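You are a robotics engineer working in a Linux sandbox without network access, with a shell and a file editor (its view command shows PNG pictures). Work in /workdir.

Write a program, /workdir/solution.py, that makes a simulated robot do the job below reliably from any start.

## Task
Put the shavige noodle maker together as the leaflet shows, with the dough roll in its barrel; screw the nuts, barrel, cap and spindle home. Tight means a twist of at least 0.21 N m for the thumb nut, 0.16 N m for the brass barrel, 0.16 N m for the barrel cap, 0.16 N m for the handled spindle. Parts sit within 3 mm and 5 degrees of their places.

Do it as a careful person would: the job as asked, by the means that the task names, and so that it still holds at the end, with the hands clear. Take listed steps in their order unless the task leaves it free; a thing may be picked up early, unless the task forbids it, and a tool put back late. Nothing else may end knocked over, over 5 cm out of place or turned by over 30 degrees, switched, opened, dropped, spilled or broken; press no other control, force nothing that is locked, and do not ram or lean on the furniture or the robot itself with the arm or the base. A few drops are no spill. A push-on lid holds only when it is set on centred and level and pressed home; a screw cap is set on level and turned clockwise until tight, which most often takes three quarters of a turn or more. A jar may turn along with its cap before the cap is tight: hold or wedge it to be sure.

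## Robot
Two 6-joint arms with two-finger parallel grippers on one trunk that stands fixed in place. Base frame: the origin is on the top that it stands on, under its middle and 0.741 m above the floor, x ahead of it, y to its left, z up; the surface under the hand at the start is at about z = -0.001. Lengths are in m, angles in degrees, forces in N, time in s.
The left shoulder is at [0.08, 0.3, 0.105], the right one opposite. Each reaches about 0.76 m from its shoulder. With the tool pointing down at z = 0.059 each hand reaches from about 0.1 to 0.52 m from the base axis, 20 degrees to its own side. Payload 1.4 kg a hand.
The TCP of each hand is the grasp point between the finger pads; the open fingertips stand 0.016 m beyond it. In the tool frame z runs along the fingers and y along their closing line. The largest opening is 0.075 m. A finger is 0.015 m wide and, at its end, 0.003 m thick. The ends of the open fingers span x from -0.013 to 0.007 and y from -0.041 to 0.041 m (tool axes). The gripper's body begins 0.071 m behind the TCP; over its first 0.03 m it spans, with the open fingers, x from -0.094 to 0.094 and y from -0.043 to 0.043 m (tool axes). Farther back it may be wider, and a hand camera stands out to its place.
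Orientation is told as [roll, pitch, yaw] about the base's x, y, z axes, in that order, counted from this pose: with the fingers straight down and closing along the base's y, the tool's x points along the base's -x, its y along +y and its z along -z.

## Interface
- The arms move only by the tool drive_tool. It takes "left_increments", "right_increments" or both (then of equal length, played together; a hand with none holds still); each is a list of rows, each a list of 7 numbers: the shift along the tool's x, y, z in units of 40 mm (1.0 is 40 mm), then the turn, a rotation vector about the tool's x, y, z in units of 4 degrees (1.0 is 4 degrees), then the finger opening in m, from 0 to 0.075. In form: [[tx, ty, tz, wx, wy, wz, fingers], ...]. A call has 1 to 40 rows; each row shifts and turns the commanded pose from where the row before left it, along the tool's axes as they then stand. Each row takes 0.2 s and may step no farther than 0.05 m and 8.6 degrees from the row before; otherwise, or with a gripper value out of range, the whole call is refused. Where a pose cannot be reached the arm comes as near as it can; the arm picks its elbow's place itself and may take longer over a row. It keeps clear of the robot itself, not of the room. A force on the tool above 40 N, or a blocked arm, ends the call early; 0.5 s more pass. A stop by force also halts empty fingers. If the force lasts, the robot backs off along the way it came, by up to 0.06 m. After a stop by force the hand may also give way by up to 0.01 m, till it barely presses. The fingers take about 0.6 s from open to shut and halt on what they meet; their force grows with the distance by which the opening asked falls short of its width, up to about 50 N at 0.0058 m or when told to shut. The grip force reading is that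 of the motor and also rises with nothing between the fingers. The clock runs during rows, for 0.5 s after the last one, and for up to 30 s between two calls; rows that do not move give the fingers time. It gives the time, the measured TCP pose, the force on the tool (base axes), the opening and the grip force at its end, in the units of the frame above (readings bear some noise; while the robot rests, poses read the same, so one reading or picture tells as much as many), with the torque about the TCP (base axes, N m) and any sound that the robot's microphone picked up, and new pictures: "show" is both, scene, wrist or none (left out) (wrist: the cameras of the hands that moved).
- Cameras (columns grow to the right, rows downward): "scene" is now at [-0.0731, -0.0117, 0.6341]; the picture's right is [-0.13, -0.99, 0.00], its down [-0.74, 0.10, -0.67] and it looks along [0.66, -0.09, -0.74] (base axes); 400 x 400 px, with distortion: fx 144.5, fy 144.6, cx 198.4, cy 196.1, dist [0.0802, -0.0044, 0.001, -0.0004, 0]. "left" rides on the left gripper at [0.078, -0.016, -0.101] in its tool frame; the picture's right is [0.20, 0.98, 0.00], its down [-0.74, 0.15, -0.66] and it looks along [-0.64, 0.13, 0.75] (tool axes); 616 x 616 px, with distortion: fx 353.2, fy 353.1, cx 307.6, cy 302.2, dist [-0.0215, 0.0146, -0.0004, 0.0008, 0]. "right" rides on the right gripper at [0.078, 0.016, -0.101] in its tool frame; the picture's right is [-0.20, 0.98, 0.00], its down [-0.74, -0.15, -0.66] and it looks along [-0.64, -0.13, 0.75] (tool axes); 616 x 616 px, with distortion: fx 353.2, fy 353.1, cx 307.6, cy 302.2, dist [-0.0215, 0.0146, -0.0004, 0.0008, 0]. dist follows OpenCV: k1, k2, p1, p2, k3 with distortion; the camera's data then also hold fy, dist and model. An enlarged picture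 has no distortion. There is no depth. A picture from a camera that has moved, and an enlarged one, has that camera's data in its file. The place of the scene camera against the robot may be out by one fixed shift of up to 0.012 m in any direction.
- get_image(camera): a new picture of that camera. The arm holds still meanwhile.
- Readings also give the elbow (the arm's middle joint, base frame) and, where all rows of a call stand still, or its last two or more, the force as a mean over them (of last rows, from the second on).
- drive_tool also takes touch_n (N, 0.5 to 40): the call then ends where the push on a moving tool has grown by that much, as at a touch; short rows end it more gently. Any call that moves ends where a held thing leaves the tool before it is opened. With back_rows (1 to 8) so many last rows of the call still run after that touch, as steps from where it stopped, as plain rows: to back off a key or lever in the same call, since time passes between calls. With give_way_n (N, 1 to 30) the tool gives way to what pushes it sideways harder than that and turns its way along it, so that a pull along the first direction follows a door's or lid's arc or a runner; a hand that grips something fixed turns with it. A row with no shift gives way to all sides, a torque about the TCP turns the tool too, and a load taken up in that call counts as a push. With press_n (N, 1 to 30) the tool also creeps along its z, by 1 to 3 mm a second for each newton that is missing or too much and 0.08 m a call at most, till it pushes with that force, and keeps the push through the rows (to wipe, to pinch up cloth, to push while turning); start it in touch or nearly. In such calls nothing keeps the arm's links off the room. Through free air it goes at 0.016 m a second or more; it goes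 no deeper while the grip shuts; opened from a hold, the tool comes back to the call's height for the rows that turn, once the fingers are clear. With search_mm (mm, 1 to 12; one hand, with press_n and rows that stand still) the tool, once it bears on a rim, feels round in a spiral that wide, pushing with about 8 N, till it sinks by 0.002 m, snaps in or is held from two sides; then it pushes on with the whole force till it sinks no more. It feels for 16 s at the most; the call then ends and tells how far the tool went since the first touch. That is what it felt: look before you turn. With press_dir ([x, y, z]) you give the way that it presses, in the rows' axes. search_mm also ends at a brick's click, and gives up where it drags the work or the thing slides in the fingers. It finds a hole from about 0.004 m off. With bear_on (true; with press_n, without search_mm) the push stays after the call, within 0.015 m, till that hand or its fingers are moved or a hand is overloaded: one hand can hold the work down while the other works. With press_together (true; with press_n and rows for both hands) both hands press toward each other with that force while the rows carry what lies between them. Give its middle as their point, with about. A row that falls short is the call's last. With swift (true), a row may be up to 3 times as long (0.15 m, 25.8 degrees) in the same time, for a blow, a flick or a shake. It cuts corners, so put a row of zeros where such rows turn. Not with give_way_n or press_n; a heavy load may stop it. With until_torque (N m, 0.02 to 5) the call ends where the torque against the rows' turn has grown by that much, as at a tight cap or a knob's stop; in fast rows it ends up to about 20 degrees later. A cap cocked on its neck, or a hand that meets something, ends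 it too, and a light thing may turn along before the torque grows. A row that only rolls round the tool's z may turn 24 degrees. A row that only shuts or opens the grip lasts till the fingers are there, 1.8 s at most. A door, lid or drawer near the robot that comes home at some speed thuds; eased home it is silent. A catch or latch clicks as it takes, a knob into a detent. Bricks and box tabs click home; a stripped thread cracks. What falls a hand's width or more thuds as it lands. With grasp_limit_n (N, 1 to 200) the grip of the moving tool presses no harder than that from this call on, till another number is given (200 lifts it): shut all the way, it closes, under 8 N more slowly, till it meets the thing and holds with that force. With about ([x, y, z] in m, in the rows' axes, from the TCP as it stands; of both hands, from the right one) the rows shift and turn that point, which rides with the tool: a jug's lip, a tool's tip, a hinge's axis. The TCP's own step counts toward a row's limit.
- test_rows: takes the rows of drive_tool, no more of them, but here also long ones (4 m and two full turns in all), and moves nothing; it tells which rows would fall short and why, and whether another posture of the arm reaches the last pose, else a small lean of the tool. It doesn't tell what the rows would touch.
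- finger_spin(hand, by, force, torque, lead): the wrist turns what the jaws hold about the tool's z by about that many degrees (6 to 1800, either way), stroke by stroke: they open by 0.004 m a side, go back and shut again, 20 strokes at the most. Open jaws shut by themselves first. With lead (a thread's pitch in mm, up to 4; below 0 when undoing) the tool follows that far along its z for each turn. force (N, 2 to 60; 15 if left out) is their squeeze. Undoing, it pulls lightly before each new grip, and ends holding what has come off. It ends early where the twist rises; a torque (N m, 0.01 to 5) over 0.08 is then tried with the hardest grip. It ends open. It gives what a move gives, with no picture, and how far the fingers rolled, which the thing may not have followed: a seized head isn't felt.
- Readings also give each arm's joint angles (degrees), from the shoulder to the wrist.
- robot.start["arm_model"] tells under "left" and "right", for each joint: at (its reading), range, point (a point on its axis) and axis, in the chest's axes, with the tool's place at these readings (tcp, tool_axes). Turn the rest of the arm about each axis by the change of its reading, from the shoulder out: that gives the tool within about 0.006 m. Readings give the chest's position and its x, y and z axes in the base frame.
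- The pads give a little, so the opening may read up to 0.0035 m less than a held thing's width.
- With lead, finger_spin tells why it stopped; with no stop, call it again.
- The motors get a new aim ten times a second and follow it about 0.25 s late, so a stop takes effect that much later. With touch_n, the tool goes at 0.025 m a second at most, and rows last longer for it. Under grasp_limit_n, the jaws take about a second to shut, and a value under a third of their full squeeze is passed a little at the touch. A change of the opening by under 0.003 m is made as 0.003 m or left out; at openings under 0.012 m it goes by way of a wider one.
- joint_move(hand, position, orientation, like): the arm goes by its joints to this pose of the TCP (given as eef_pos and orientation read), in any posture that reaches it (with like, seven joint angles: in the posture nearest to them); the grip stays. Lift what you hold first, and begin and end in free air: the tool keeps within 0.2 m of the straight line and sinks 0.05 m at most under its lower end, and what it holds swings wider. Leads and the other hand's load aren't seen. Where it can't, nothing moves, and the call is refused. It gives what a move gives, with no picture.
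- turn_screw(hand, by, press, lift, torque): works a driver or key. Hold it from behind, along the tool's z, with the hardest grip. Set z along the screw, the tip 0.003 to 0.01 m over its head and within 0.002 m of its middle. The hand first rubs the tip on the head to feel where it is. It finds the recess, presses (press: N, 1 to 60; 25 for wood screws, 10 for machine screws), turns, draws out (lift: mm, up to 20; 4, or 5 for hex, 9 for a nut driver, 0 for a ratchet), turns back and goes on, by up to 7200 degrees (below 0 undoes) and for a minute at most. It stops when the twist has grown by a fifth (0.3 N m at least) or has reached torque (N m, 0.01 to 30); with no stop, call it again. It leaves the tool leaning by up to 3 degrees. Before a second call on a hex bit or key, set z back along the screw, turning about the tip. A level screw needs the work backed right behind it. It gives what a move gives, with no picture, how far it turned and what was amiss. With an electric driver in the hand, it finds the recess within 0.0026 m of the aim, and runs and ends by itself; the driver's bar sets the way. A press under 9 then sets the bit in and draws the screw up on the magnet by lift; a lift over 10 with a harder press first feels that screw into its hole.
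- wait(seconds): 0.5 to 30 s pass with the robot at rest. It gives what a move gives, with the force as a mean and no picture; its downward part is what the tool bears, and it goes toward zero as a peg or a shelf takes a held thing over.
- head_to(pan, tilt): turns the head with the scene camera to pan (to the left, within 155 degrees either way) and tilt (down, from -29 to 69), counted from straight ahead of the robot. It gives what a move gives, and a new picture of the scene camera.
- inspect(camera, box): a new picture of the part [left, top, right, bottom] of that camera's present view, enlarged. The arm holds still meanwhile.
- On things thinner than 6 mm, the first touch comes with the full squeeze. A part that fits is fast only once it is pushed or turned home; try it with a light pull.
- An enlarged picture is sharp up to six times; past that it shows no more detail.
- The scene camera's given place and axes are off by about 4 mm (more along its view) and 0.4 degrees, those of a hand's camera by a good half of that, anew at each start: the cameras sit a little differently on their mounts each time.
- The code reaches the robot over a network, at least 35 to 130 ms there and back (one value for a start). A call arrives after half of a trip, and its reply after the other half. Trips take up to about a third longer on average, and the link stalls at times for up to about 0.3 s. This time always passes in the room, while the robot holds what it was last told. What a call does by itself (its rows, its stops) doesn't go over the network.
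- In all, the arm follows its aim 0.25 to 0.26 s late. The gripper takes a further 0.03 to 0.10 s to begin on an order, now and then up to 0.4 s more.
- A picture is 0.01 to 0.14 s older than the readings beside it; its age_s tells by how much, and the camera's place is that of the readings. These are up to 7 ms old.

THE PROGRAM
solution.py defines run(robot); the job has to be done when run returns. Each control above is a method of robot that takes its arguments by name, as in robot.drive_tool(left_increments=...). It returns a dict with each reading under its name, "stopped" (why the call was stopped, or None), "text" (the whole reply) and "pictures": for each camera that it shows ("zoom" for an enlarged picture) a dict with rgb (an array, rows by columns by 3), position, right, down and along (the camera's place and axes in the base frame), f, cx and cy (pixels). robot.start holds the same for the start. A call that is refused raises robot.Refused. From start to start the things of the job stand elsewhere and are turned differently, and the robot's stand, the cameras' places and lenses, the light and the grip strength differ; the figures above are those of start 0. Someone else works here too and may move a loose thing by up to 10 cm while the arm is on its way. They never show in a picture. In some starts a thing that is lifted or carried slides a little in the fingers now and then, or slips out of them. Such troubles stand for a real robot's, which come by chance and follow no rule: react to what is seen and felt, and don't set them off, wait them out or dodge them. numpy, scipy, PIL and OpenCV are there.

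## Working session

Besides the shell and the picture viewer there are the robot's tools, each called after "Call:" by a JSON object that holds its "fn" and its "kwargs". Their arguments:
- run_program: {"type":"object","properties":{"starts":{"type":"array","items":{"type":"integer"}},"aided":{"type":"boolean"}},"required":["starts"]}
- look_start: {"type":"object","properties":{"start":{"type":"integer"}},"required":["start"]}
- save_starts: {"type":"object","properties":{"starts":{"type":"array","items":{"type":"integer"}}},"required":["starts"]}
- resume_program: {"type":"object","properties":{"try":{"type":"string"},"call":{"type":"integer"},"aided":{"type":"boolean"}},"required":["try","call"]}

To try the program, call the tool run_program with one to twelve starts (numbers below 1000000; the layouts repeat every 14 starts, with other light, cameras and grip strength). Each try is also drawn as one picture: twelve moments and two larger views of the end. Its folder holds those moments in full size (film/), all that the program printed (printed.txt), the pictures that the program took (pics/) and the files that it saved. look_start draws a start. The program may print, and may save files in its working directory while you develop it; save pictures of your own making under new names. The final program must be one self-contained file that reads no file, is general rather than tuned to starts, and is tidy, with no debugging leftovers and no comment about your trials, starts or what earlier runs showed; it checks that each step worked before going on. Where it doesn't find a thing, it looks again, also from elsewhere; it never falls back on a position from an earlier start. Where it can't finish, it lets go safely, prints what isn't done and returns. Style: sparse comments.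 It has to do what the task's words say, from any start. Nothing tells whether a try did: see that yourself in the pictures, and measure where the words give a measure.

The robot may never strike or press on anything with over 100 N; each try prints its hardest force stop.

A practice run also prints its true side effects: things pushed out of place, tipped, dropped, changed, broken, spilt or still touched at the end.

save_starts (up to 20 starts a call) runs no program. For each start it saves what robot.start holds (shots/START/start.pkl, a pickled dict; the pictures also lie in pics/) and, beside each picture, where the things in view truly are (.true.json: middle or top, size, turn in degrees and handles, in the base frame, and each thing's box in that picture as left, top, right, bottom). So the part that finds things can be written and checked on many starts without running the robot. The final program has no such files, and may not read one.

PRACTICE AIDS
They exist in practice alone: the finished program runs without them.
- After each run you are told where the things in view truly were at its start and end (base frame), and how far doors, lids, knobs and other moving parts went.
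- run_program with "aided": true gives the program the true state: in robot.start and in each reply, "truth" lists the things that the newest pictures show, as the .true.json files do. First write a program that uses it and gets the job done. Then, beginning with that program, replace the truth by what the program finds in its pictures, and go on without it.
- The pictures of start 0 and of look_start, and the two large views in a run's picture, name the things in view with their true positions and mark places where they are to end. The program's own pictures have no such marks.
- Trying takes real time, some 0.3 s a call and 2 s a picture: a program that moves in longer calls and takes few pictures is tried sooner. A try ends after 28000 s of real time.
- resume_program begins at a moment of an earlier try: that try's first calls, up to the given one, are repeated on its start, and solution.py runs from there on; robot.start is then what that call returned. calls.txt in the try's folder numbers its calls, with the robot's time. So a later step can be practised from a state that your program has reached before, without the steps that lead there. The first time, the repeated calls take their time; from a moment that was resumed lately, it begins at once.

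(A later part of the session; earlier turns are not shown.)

View /workdir/v/a.png

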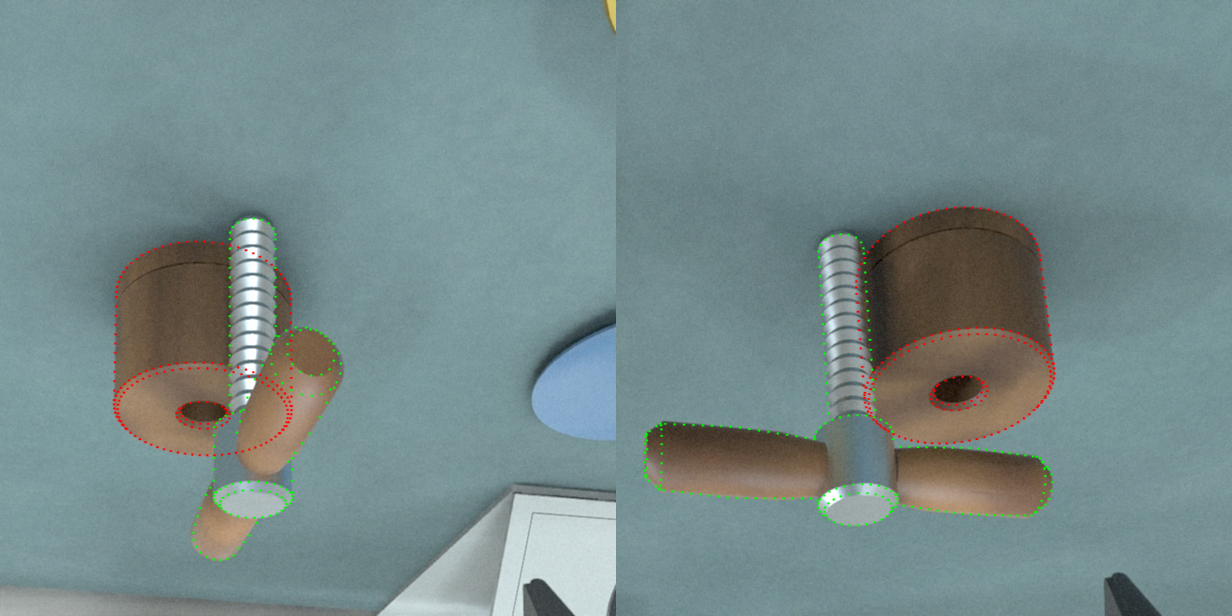

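```bash
cd /workdir && ls && ls dev tools runs | head -100 && wc -l dev/*.py
```

```text
dev
pics
runs
shots
solution.py
start0
tools
v
dev:
__pycache__
a_geom.py
aid.py
b_solids.py
c_shapes.py
d_vision.py
dbg.py
devtools.py
e_chain.py
exp1.py
f_body.py
g_arm.py
h_bench.py
i_sight.py
j_hands.py
kin0.py
refine.py
simple.py

runs:
002_start1
003_start0
004_start0
005_start0
005_start1
005_start2
005_start3
005_start4
005_start5
006_start0
007_start0
007_start1
007_start2
008_start0
009_start10
010_start10
011_start10
011_start3
011_start7
012_start10
013_start10
014_start10

tools:
ed.py
errfit.py
errfit2.py
lm.py
mont.py
show.py
   83 dev/a_geom.py
    8 dev/aid.py
  141 dev/b_solids.py
   36 dev/c_shapes.py
  157 dev/d_vision.py
   24 dev/dbg.py
   54 dev/devtools.py
   72 dev/e_chain.py
   65 dev/exp1.py
   69 dev/f_body.py
  130 dev/g_arm.py
  121 dev/h_bench.py
   98 dev/i_sight.py
  100 dev/j_hands.py
   35 dev/kin0.py
   38 dev/refine.py
   18 dev/simple.py
 1249 total
```

```bash
cd /workdir/dev && cat a_geom.py b_solids.py c_shapes.py d_vision.py
```

```text
import copy

import cv2
import numpy as np
from scipy import ndimage
from scipy.optimize import least_squares
from scipy.spatial import ConvexHull
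from scipy.spatial.transform import Rotation

MM = 0.001
DEG = np.pi / 180
TWIST = np.array([MM, MM, MM, DEG, DEG, DEG])
X, Y, Z = np.eye(3)
DOWN = np.diag([-1.0, 1.0, -1.0])
norm = np.linalg.norm


class Trouble(Exception):
    """A step did not work out."""


def unit(v):
    return v / np.maximum(norm(v, axis=-1, keepdims=True), 1e-12)


def rot(vector):
    return Rotation.from_rotvec(vector).as_matrix()


def rotvec(matrix):
    return Rotation.from_matrix(matrix).as_rotvec()


def frame(p=(0, 0, 0), R=np.eye(3)):
    p, R = np.asarray(p, float), np.asarray(R, float)
    T = np.zeros(np.broadcast_shapes(p.shape[:-1], R.shape[:-2]) + (4, 4))
    T[..., :3, :3], T[..., :3, 3], T[..., 3, 3] = R, p, 1
    return T


def inv(T):
    return np.linalg.inv(T)


def apply(T, points):
    return np.asarray(points) @ T[:3, :3].T + T[:3, 3]


def shifted(T, by):
    return frame(by) @ T


def nudged(T, twist):
    """T shifted and turned about its own origin, both along the outer axes."""
    return frame(T[:3, 3] + twist[:3], rot(twist[3:]) @ T[:3, :3])


def gap(T, U):
    """The twist that takes T to U."""
    return np.r_[U[:3, 3] - T[:3, 3], rotvec(U[:3, :3] @ T[:3, :3].T)]


def turned(T, point, vector):
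    return frame(point, rot(vector)) @ frame(-np.asarray(point)) @ T


def swing(a, b):
    """The shortest rotation vector from direction a to direction b."""
    axis = np.cross(a, b)
    return unit(axis) * np.arctan2(norm(axis), np.dot(a, b))


def heading(v):
    return np.arctan2(v[1], v[0])


def wrap(angle, period=2 * np.pi):
    return (angle + period / 2) % period - period / 2


def grip_axes(yaw, lean):
    """Tool axes with a level closing line and the fingers leaning towards the heading yaw."""
    return rot(np.multiply.outer(yaw, Z)) @ rot(np.multiply.outer(-lean, Y)) @ DOWN
from a_geom import *


class Turned:
    """A solid of revolution. Profile rows: radius and height in mm, and how well that rim shows."""

    def __init__(self, profile, at=np.eye(4), flank=1.0):
        profile = np.array(profile, float)
        self.r, self.z, self.weight = profile[:, 0] * MM, profile[:, 1] * MM, profile[:, 2]
        self.dr, self.dz = np.roll(self.r, -1) - self.r, np.roll(self.z, -1) - self.z
        self.normal = unit(np.c_[self.dz, -self.dr])
        self.at, self.back, self.flank = at, inv(at), flank
        self.middle = Z * (self.z.max() + self.z.min()) / 2
        self.reach = np.hypot(self.r.max(), np.ptp(self.z) / 2)

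    def ring(self, r, z, angle):
        r, z, angle = np.broadcast_arrays(r, z, angle)
        return apply(self.at, np.c_[r * np.cos(angle), r * np.sin(angle), z])

    def edges(self, eye, step):
        """Rows of point, tangent and weight along the rims and flanks."""
        eye, rows = apply(self.back, eye), [np.zeros((0, 7))]
        lift = 2e-5 * unit(self.normal + np.roll(self.normal, 1, 0))
        for k in np.flatnonzero(self.weight):
            n = int(np.clip(2 * np.pi * self.r[k] / step, 10, 160))
            angle = np.arange(n) * 2 * np.pi / n
            along = np.c_[-np.sin(angle), np.cos(angle), 0 * angle] @ self.at[:3, :3].T
            rows.append(np.c_[self.ring(self.r[k] + lift[k, 0], self.z[k] + lift[k, 1], angle), along,
                              np.full(n, self.weight[k])])
        for k in np.flatnonzero((self.dz > 2.5 * MM) & (self.flank > 0)):
            nr, nz = self.normal[k]
            cos = (nr * self.r[k] - nz * (eye[2] - self.z[k])) / (nr * np.hypot(*eye[:2]) + 1e-12)
            if abs(cos) < 1:
                n = max(2, int(self.dz[k] * np.hypot(*eye[:2]) / norm(eye) / step))
                s = (np.arange(n) + 0.5) / n
                for sign in (-1, 1):
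                    p = self.ring(self.r[k] + s * self.dr[k] + 2e-5, self.z[k] + s * self.dz[k],
                                  heading(eye) + sign * np.arccos(cos))
                    rows.append(np.c_[p, np.tile(unit(p[-1] - p[0]), (n, 1)), np.full(n, self.flank)])
        return np.vstack(rows)

    def hides(self, eye, points):
        p = apply(self.back, points)
        d = apply(self.back, eye) - p
        hidden = norm(np.cross(p - self.middle, unit(d)), axis=1) < self.reach
        p, d = p[hidden].T[..., None], d[hidden].T[..., None]
        flat = self.dz == 0
        with np.errstate(all="ignore"):
            t = (self.z[flat] - p[2]) / d[2]
            s = (np.hypot(p[0] + t * d[0], p[1] + t * d[1]) - self.r[flat]) / self.dr[flat]
            hit = ((t > 0) & (t < 1) & (s >= 0) & (s <= 1)).any(1)
            z, dz, slope = self.z[~flat], self.dz[~flat], self.dr[~flat] / self.dz[~flat]
            r, dr = self.r[~flat] + slope * (p[2] - z), slope * d[2]
            a, b = d[0] ** 2 + d[1] ** 2 - dr ** 2, p[0] * d[0] + p[1] * d[1] - r * dr
            root = np.sqrt(b ** 2 - a * (p[0] ** 2 + p[1] ** 2 - r ** 2))
            for t in ((root - b) / a, (-root - b) / a):
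                s = (p[2] + t * d[2] - z) / dz
                hit |= ((t > 0) & (t < 1) & (s >= 0) & (s <= 1)).any(1)
        hidden[hidden] = hit
        return hidden

    def skin(self, step):
        rings = []
        for r, z, dr, dz, out in zip(self.r, self.z, self.dr, self.dz, 1e-4 * self.normal):
            n = int(np.ceil(np.hypot(dr, dz) / step)) if r + dr / 2 > 0 else 0
            for s in (np.arange(n) + 0.5) / max(n, 1):
                m = max(4, int(2 * np.pi * (r + s * dr) / step))
                rings.append(self.ring(r + s * dr + out[0], z + s * dz + out[1], np.arange(m) * 2 * np.pi / m))
        return np.vstack(rings)

    def distance(self, points):
        p = apply(self.back, points)
        r, z = np.hypot(p[..., :1], p[..., 1:2]) - self.r, p[..., 2:] - self.z
        s = np.clip((r * self.dr + z * self.dz) / (self.dr ** 2 + self.dz ** 2), 0, 1)
        crossings = ((z >= 0) != (z >= self.dz)) & ((r * self.dz - z * self.dr) * self.dz < 0)
        return np.hypot(r - s * self.dr, z - s * self.dz).min(-1) * (1 - 2 * (crossings.sum(-1) % 2))


class Block:
    """A convex solid from its corners in mm; lines name the pairs of corners whose edges show."""

    def __init__(self, corners, at=np.eye(4), lines=()):
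        self.corners = apply(at, np.array(corners, float) * MM)
        hull = ConvexHull(self.corners)
        self.planes, self.faces, self.lines = np.unique(hull.equations.round(7), axis=0), hull.simplices, lines

    def edges(self, eye, step):
        rows = [np.zeros((0, 7))]
        for line in self.lines:
            a, b = self.corners[list(line)]
            n = max(2, int(norm(b - a) / step))
            p = a + np.outer((np.arange(n) + 0.5) / n, b - a)
            rows.append(np.c_[p + 2e-3 * (p - self.corners.mean(0)), np.tile(unit(b - a), (n, 1)), np.ones(n)])
        return np.vstack(rows)

    def hides(self, eye, points):
        near, far = points @ self.planes[:, :3].T + self.planes[:, 3], self.planes @ np.r_[eye, 1]
        t = near / np.where(near == far, 1e-12, near - far)
        enter, leave = np.where(near > 0, t, 0).max(1), np.where(far > 0, t, 1).min(1)
        return (enter < leave) & ~((near > 0) & (far > 0)).any(1)

    def skin(self, step):
        points = [self.corners]
        for a, b, c in self.corners[self.faces]:
            n = int(max(norm(b - a), norm(c - a), norm(c - b)) / step) + 1
            i, j = np.triu_indices(n + 1)
            points.append(a + np.outer(i / n, b - a) + np.outer(1 - j / n, c - a))
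        points = np.vstack(points)
        return points[np.unique(np.round(points / step), axis=0, return_index=True)[1]]

    def distance(self, points):
        return (points @ self.planes[:, :3].T + self.planes[:, 3]).max(-1)


class Group:
    """Solids set at a pose within a larger body."""

    def __init__(self, solids, at):
        self.solids, self.at, self.back = solids, at, inv(at)

    def edges(self, eye, step):
        rows = np.vstack([s.edges(apply(self.back, eye), step) for s in self.solids])
        return np.c_[apply(self.at, rows[:, :3]), rows[:, 3:6] @ self.at[:3, :3].T, rows[:, 6]]

    def hides(self, eye, points):
        return hidden([(self.solids, self.at)], eye, points)


def box(xs, ys, zs):
    return [(x, y, z) for x in xs for y in ys for z in zs]


def hidden(bodies, eye, points):
    """Which points lie behind one of the bodies, given as (solids, pose)."""
    mask = np.zeros(len(points), bool)
    for solids, pose in bodies:
        back = inv(pose)
        local_eye, local = apply(back, eye), apply(back, points)
        for solid in solids:
            mask[~mask] = solid.hides(local_eye, local[~mask])
    return mask
from b_solids import *

THIRDS = [frame(R=rot(Z * a * DEG)) for a in (0, 120, 240)]
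STUDS = [T @ frame((0.066, 0, 0)) for T in THIRDS]
ACROSS = frame((0, 0, 0.066), rot(Y * np.pi / 2))
SHAPES = {
    "base": [Turned([(0, 0, 0), (84, 0, 0), (85, 1.3, .4), (85, 10, 1), (83, 12, .5), (0, 12, 0)]),
             Turned([(32.1, 12.1, .4), (36.8, 12.1, .3), (36.8, 15.3, 0), (36.2, 16, .5), (33.6, 16, .5),
                     (32.1, 14.4, .5)], flank=0)]
    + [Turned([(0, 12.1, 0), (4, 12.1, .5), (4, 77.5, 0), (0, 77.5, 0)], T, .7) for T in STUDS]
    + [Turned([(0, 77.5, 0), (4, 77.5, 3), (4, 93, 0), (3, 95, 3), (0, 95, 0)], T, 3) for T in STUDS],
    "cup": [Turned([(0, 0, 0), (29.5, 0, 0), (31, 1.6, .5), (31, 29.2, .4), (30.4, 30, 1), (29, 30, .5),
                    (28.3, 29.2, .4), (28.3, 2.7, 0), (0, 2.7, 0)], flank=.3)],
    "leg": [Turned([(4.65, 0, 0), (11.4, 0, 0), (12, 0.6, 1), (12, 59.3, .5), (11.4, 60, .5), (6.15, 60, .5),
                    (4.65, 58.5, 1)])],
    "collar": [Turned([(18, 0, 0), (29.7, 0.3, 1), (29.7, 8, 1), (24.6, 8, 0), (24.6, 19, .3), (24, 20, .5),
                       (22.4, 20, .3), (21.2, 19, .5), (21.2, 15, 0), (18, 15, .5)])]
    + [Turned([(4.8, 0.3, .5), (13, 0.3, 1), (13, 7.4, 1), (12.4, 8, 0), (5.4, 8, 0), (4.8, 7.4, 2)], T) for T in STUDS]
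    + [Block(box((28, 57), (-8.8, 8.8), (0.3, 7.2)), T, [(0, 4), (1, 5), (2, 6), (3, 7)]) for T in THIRDS],
    "nut": [Turned([(4.4, 0, 0), (9, 0, 0), (9, 5, 0), (13.8, 5.5, .3), (13.8, 15.2, .2), (13.27, 16, 1), (4.85, 16, .6),
                    (4.4, 15.4, .6)], flank=.2)],
    "sieve": [Turned([(0, 0, 0), (19.5, 0, 0), (20.5, 1, .4), (20.5, 12, 1), (17.5, 12, .5), (17.5, 3, 0), (0, 3, 0)],
                     flank=.2)],
    "barrel": [Turned([(26, 0, .5), (29.3, 0.2, 1), (29.3, 12.3, .5), (28.6, 12.5, 0), (28.6, 15.2, 0), (27.9, 16, .5),
                       (24.5, 16.1, .5), (24.5, 74.5, 0), (24, 75, 1), (22.5, 75, .5), (21.5, 74, 1),
                       (21.5, 12, 0), (26, 12, 0)])],
    "dough": [Turned([(0, 0, 0), (19, 0, 1), (19, 36, 1), (0, 36, 0)])],
    "piston": [Turned([(0, 0, 0), (19, 0, 0), (20.5, 1.5, 1), (20.5, 13, 1), (19.5, 14, .5), (0, 14, 0)]),
               Turned([(0, 14, 0), (7, 14, 0), (7, 24.5, 1), (6, 25.5, 1), (0, 25.5, 0)], flank=.2)],
    "cap": [Turned([(26, 0, .5), (29.3, 0.7, 1), (29.3, 20.5, .4), (28.9, 21, 0), (28.9, 24.2, .6), (28.2, 25, 1),
                    (12, 25, .2), (12, 40.2, .6), (11.3, 41, 1), (8, 41, .5), (6.65, 39.3, 1), (6.65, 21, 0),
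                    (26, 21, 0)])],
    "holder": [Turned([(0, 0, 0), (26, 0, 1), (26, 35, 1), (25, 36, 0), (7, 36, 1), (7, 6, 0), (0, 6, 0)])],
    "spindle": [Turned([(0, 0, 0), (5.2, 0, 1), (5.2, 55, 0), (9, 55, 1), (9, 76, 0), (8, 77, 1), (0, 77, 0)], flank=.7),
                Turned([(0, -52, 0), (7, -52, 1), (9, -46, 0), (10, -30, 0), (8, -9, 0), (8, 9, 0), (10, 30, 0), (9, 46, 0), (7, 52, 1), (0, 52, 0)], ACROSS)],
}
from c_shapes import *


class View:
    """An undistorted picture, the pose of its camera and the bodies that may stand in the way."""

    BINS = 12

    def __init__(self, rgb, f, centre, pose, screens=(), valid=None):
        self.rgb, self.f, self.centre, self.pose = rgb, f, np.array(centre, float), pose
        self.screens = list(screens)
        self.valid = np.ones(rgb.shape[:2], bool) if valid is None else valid
        smooth = cv2.GaussianBlur(np.sqrt(rgb.astype(np.float32) + 8), (0, 0), 0.8)
        self.gx, self.gy = (cv2.Scharr(smooth, cv2.CV_32F, k, 1 - k) / 32 for k in (1, 0))
        self.grain = max(0.03, np.median(norm(self.gx[::3, ::3], axis=2)[self.valid[::3, ::3]]))
        self.maps = {}

    def behind(self, screens):
        twin = copy.copy(self)
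        twin.screens = self.screens + screens
        return twin

    def project(self, points):
        c = (points - self.pose[:3, 3]) @ self.pose[:3, :3]
        return c[..., :2] / np.maximum(c[..., 2:], 1e-4) * self.f + self.centre

    def on_plane(self, pixels, z):
        x = (np.asarray(pixels, float) - self.centre) / self.f
        rays = np.concatenate([x, np.ones_like(x[..., :1])], -1) @ self.pose[:3, :3].T
        return self.pose[:3, 3] + rays * (z - self.pose[2, 3]) / rays[..., 2:]

    def sees(self, points):
        u, v = np.round(self.project(points)).astype(int).T
        seen = (u > 2) & (v > 2) & (u < self.valid.shape[1] - 3) & (v < self.valid.shape[0] - 3)
        seen[seen] = self.valid[v[seen], u[seen]]
        seen[seen] = ~hidden(self.screens, self.pose[:3, 3], points[seen])
        return seen

    def edge_maps(self, cell):
        """For each direction, how near an edge of that direction is, on a grid of cell pixels."""
        if cell not in self.maps:
            xx, yy, xy = (cv2.GaussianBlur(cv2.transform(a * b, np.ones((1, 3))), (0, 0), 0.7) for a, b in
                          ((self.gx, self.gx), (self.gy, self.gy), (self.gx, self.gy)))
            power, angle = cv2.cartToPolar(xx - yy, 2 * xy)
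            strength, maps = power / (power + float(4.5 * self.grain) ** 2), []
            for k in range(self.BINS):
                m = strength * np.exp(4 * np.cos(angle - 2 * np.pi * k / self.BINS) - 4)
                m = cv2.dilate(m, np.ones((cell | 1, cell | 1)))[::cell, ::cell]
                maps.append(np.pad(cv2.GaussianBlur(m, (0, 0), 0.8), 1))
            self.maps[cell] = np.array(maps)
        return self.maps[cell]

    def edges_across(self, pixels, normals, reach):
        """Offsets and strengths of the edges met along each normal."""
        steps = np.arange(-reach - 1, reach + 2)
        where = (pixels[:, None] + steps[:, None] * normals[:, None]).astype(np.float32)
        gx, gy = (cv2.remap(g, where, None, cv2.INTER_LINEAR) for g in (self.gx, self.gy))
        nx, ny = normals.T[..., None, None]
        across, along = norm(gx * nx + gy * ny, axis=2), norm(gy * nx - gx * ny, axis=2)
        a, b, c = across[:, :-2], across[:, 1:-1], across[:, 2:]
        power = np.maximum(b ** 2 - 4 * along[:, 1:-1] ** 2, 0) * (b > a) * (b >= c)
        offsets = steps[1:-1] + np.clip((c - a) / np.maximum(4 * b - 2 * a - 2 * c, 1e-6), -0.5, 0.5)
        return offsets, power / (power + (3 * self.grain) ** 2)


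class Outline:
    """The edges of a body as one view should show them."""

    def __init__(self, solids, pose, view, spacing=5):
        eye = view.pose[:3, 3]
        local_eye = apply(inv(pose), eye)
        rows = np.vstack([s.edges(local_eye, spacing * norm(local_eye) / view.f) for s in solids])
        rows = rows[~hidden([(solids, np.eye(4))], local_eye, rows[:, :3])]
        self.whole = rows[:, 6].sum()
        rows = rows[view.sees(apply(pose, rows[:, :3]))]
        self.points, self.weights = apply(pose, rows[:, :3]), rows[:, 6]
        self.pixels = view.project(self.points)
        along = view.project(self.points + 1e-5 * rows[:, 3:6] @ pose[:3, :3].T) - self.pixels
        self.normals = unit(along[:, ::-1] * [1, -1])
        moves = [*np.eye(3)] + [np.cross(axis, self.points - pose[:3, 3]) for axis in np.eye(3)]
        self.flow = np.stack([(view.project(self.points + 1e-6 * m) - self.pixels) / 1e-6 for m in moves], -1)


class Fit:
    """A body's pose pulled onto the edges in some views.

    score is the share of its unhidden edges that the pictures show, seen the share that is unhidden,
    and info the inverse covariance that the pictures give for a twist of the pose.
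    """

    def __init__(self, solids, pose, prior, views, widths=(4, 1.6, 0.8), start=None):
        self.pose = pose if start is None else start
        self.score, self.seen, self.info = 0.0, 0.0, np.zeros((6, 6))
        stiffness = inv(prior + 1e-12 * np.eye(6))
        for width in widths:
            lines = [(Outline(solids, self.pose, v), v) for v in views]
            whole = sum(o.whole for o, _ in lines)
            lines = [(o, v) for o, v in lines if len(o.weights) > 5]
            if not lines:
                self.score = self.seen = 0.0
                return
            found = [v.edges_across(o.pixels, o.normals, int(3 * width) + 2) for o, v in lines]
            offsets, strengths = (np.vstack(column) for column in zip(*found))
            slope = np.vstack([np.einsum("nk,nkj->nj", o.normals, o.flow) for o, _ in lines])
            weights = np.concatenate([o.weights for o, _ in lines])
            trust = min(1.0, 60 / weights.sum())
            away, twist = gap(pose, self.pose), np.zeros(6)
            for sigma in np.maximum(width * np.array([1, 1, 0.85, 0.7, 0.6, 0.5, 0.5]), 0.7):
                misses = offsets - (slope @ twist)[:, None]
                likely = strengths * np.exp(-0.5 * (misses / sigma) ** 2)
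                total = likely.sum(1)
                pull = weights * trust / (total + 0.15) / max(sigma / 1.4, 0.7) ** 2
                self.info = slope.T @ (slope * (pull * total)[:, None])
                push = slope.T @ (pull * (likely * misses).sum(1)) - stiffness @ (away + twist)
                twist = twist + np.linalg.solve(self.info + stiffness, push)
            self.pose = nudged(self.pose, twist)
            misses = offsets - (slope @ twist)[:, None]
            self.score = np.average((strengths * np.exp(-0.5 * (misses / 1.3) ** 2)).max(1), weights=weights)
            self.seen = weights.sum() / whole


def spread(shift, turn):
    """A covariance from deviations in mm and degrees, one for all axes or one for each."""
    return np.diag(np.r_[np.ones(3) * shift * MM, np.ones(3) * turn * DEG] ** 2)


def slide(solids, pose, prior, view, cell, keep):
    """The best places for a body's outline when it is slid over the picture, as (score, pose)."""
    line = Outline(solids, pose, view, 3 + cell)
    if len(line.weights) < 8:
        return []
    pick = slice(None, None, len(line.weights) // 260 + 1)
    flow = np.average(line.flow, 0, line.weights)
    scatter = flow @ prior @ flow.T + np.eye(2)
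    limit = np.minimum(3 * np.sqrt(np.diag(scatter)), 300) // cell + 1
    grid = cell * np.stack(np.meshgrid(*(np.arange(-n, n + 1) for n in limit)), -1)
    far = np.einsum("...i,ij,...j", grid, inv(scatter), grid)
    gain, near = prior @ flow.T @ inv(scatter), far < 10
    maps = view.edge_maps(cell)
    where = (line.pixels[pick, :, None] + line.flow[pick] @ gain @ grid[near].T) / cell + 1.5
    u, v = (np.clip(where[:, k], 0, maps.shape[2 - k] - 1).astype(int) for k in (0, 1))
    bins = np.round(np.arctan2(*line.normals[pick].T[::-1]) / np.pi * View.BINS).astype(int) % View.BINS
    score = np.zeros(far.shape)
    score[near] = np.average(maps[bins[:, None], v, u], 0, line.weights[pick]) * (1 - 0.008 * far[near])
    peaks = np.argwhere((score == ndimage.maximum_filter(score, 5)) & (score > 0.75 * score.max()))
    peaks = sorted(map(tuple, peaks), key=lambda at: -score[at])[:keep]
    return [(score[at], nudged(pose, gain @ grid[at])) for at in peaks]


def locate(solids, guesses, prior, views, cell=4, keep=3):
    """The best fit of a body near any of the guessed poses."""
    starts = [(score, guess, start) for guess in guesses
              for score, start in slide(solids, guess, prior, views[0], cell, keep)]
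    starts = sorted(starts, key=lambda s: -s[0])[:keep] or [(0, guesses[0], guesses[0])]
    widths = (1.2 * cell, 0.6 * cell, 1.4, 0.8)
    return max((Fit(solids, guess, prior, views, widths, start) for _, guess, start in starts),
               key=lambda fit: fit.score)
```

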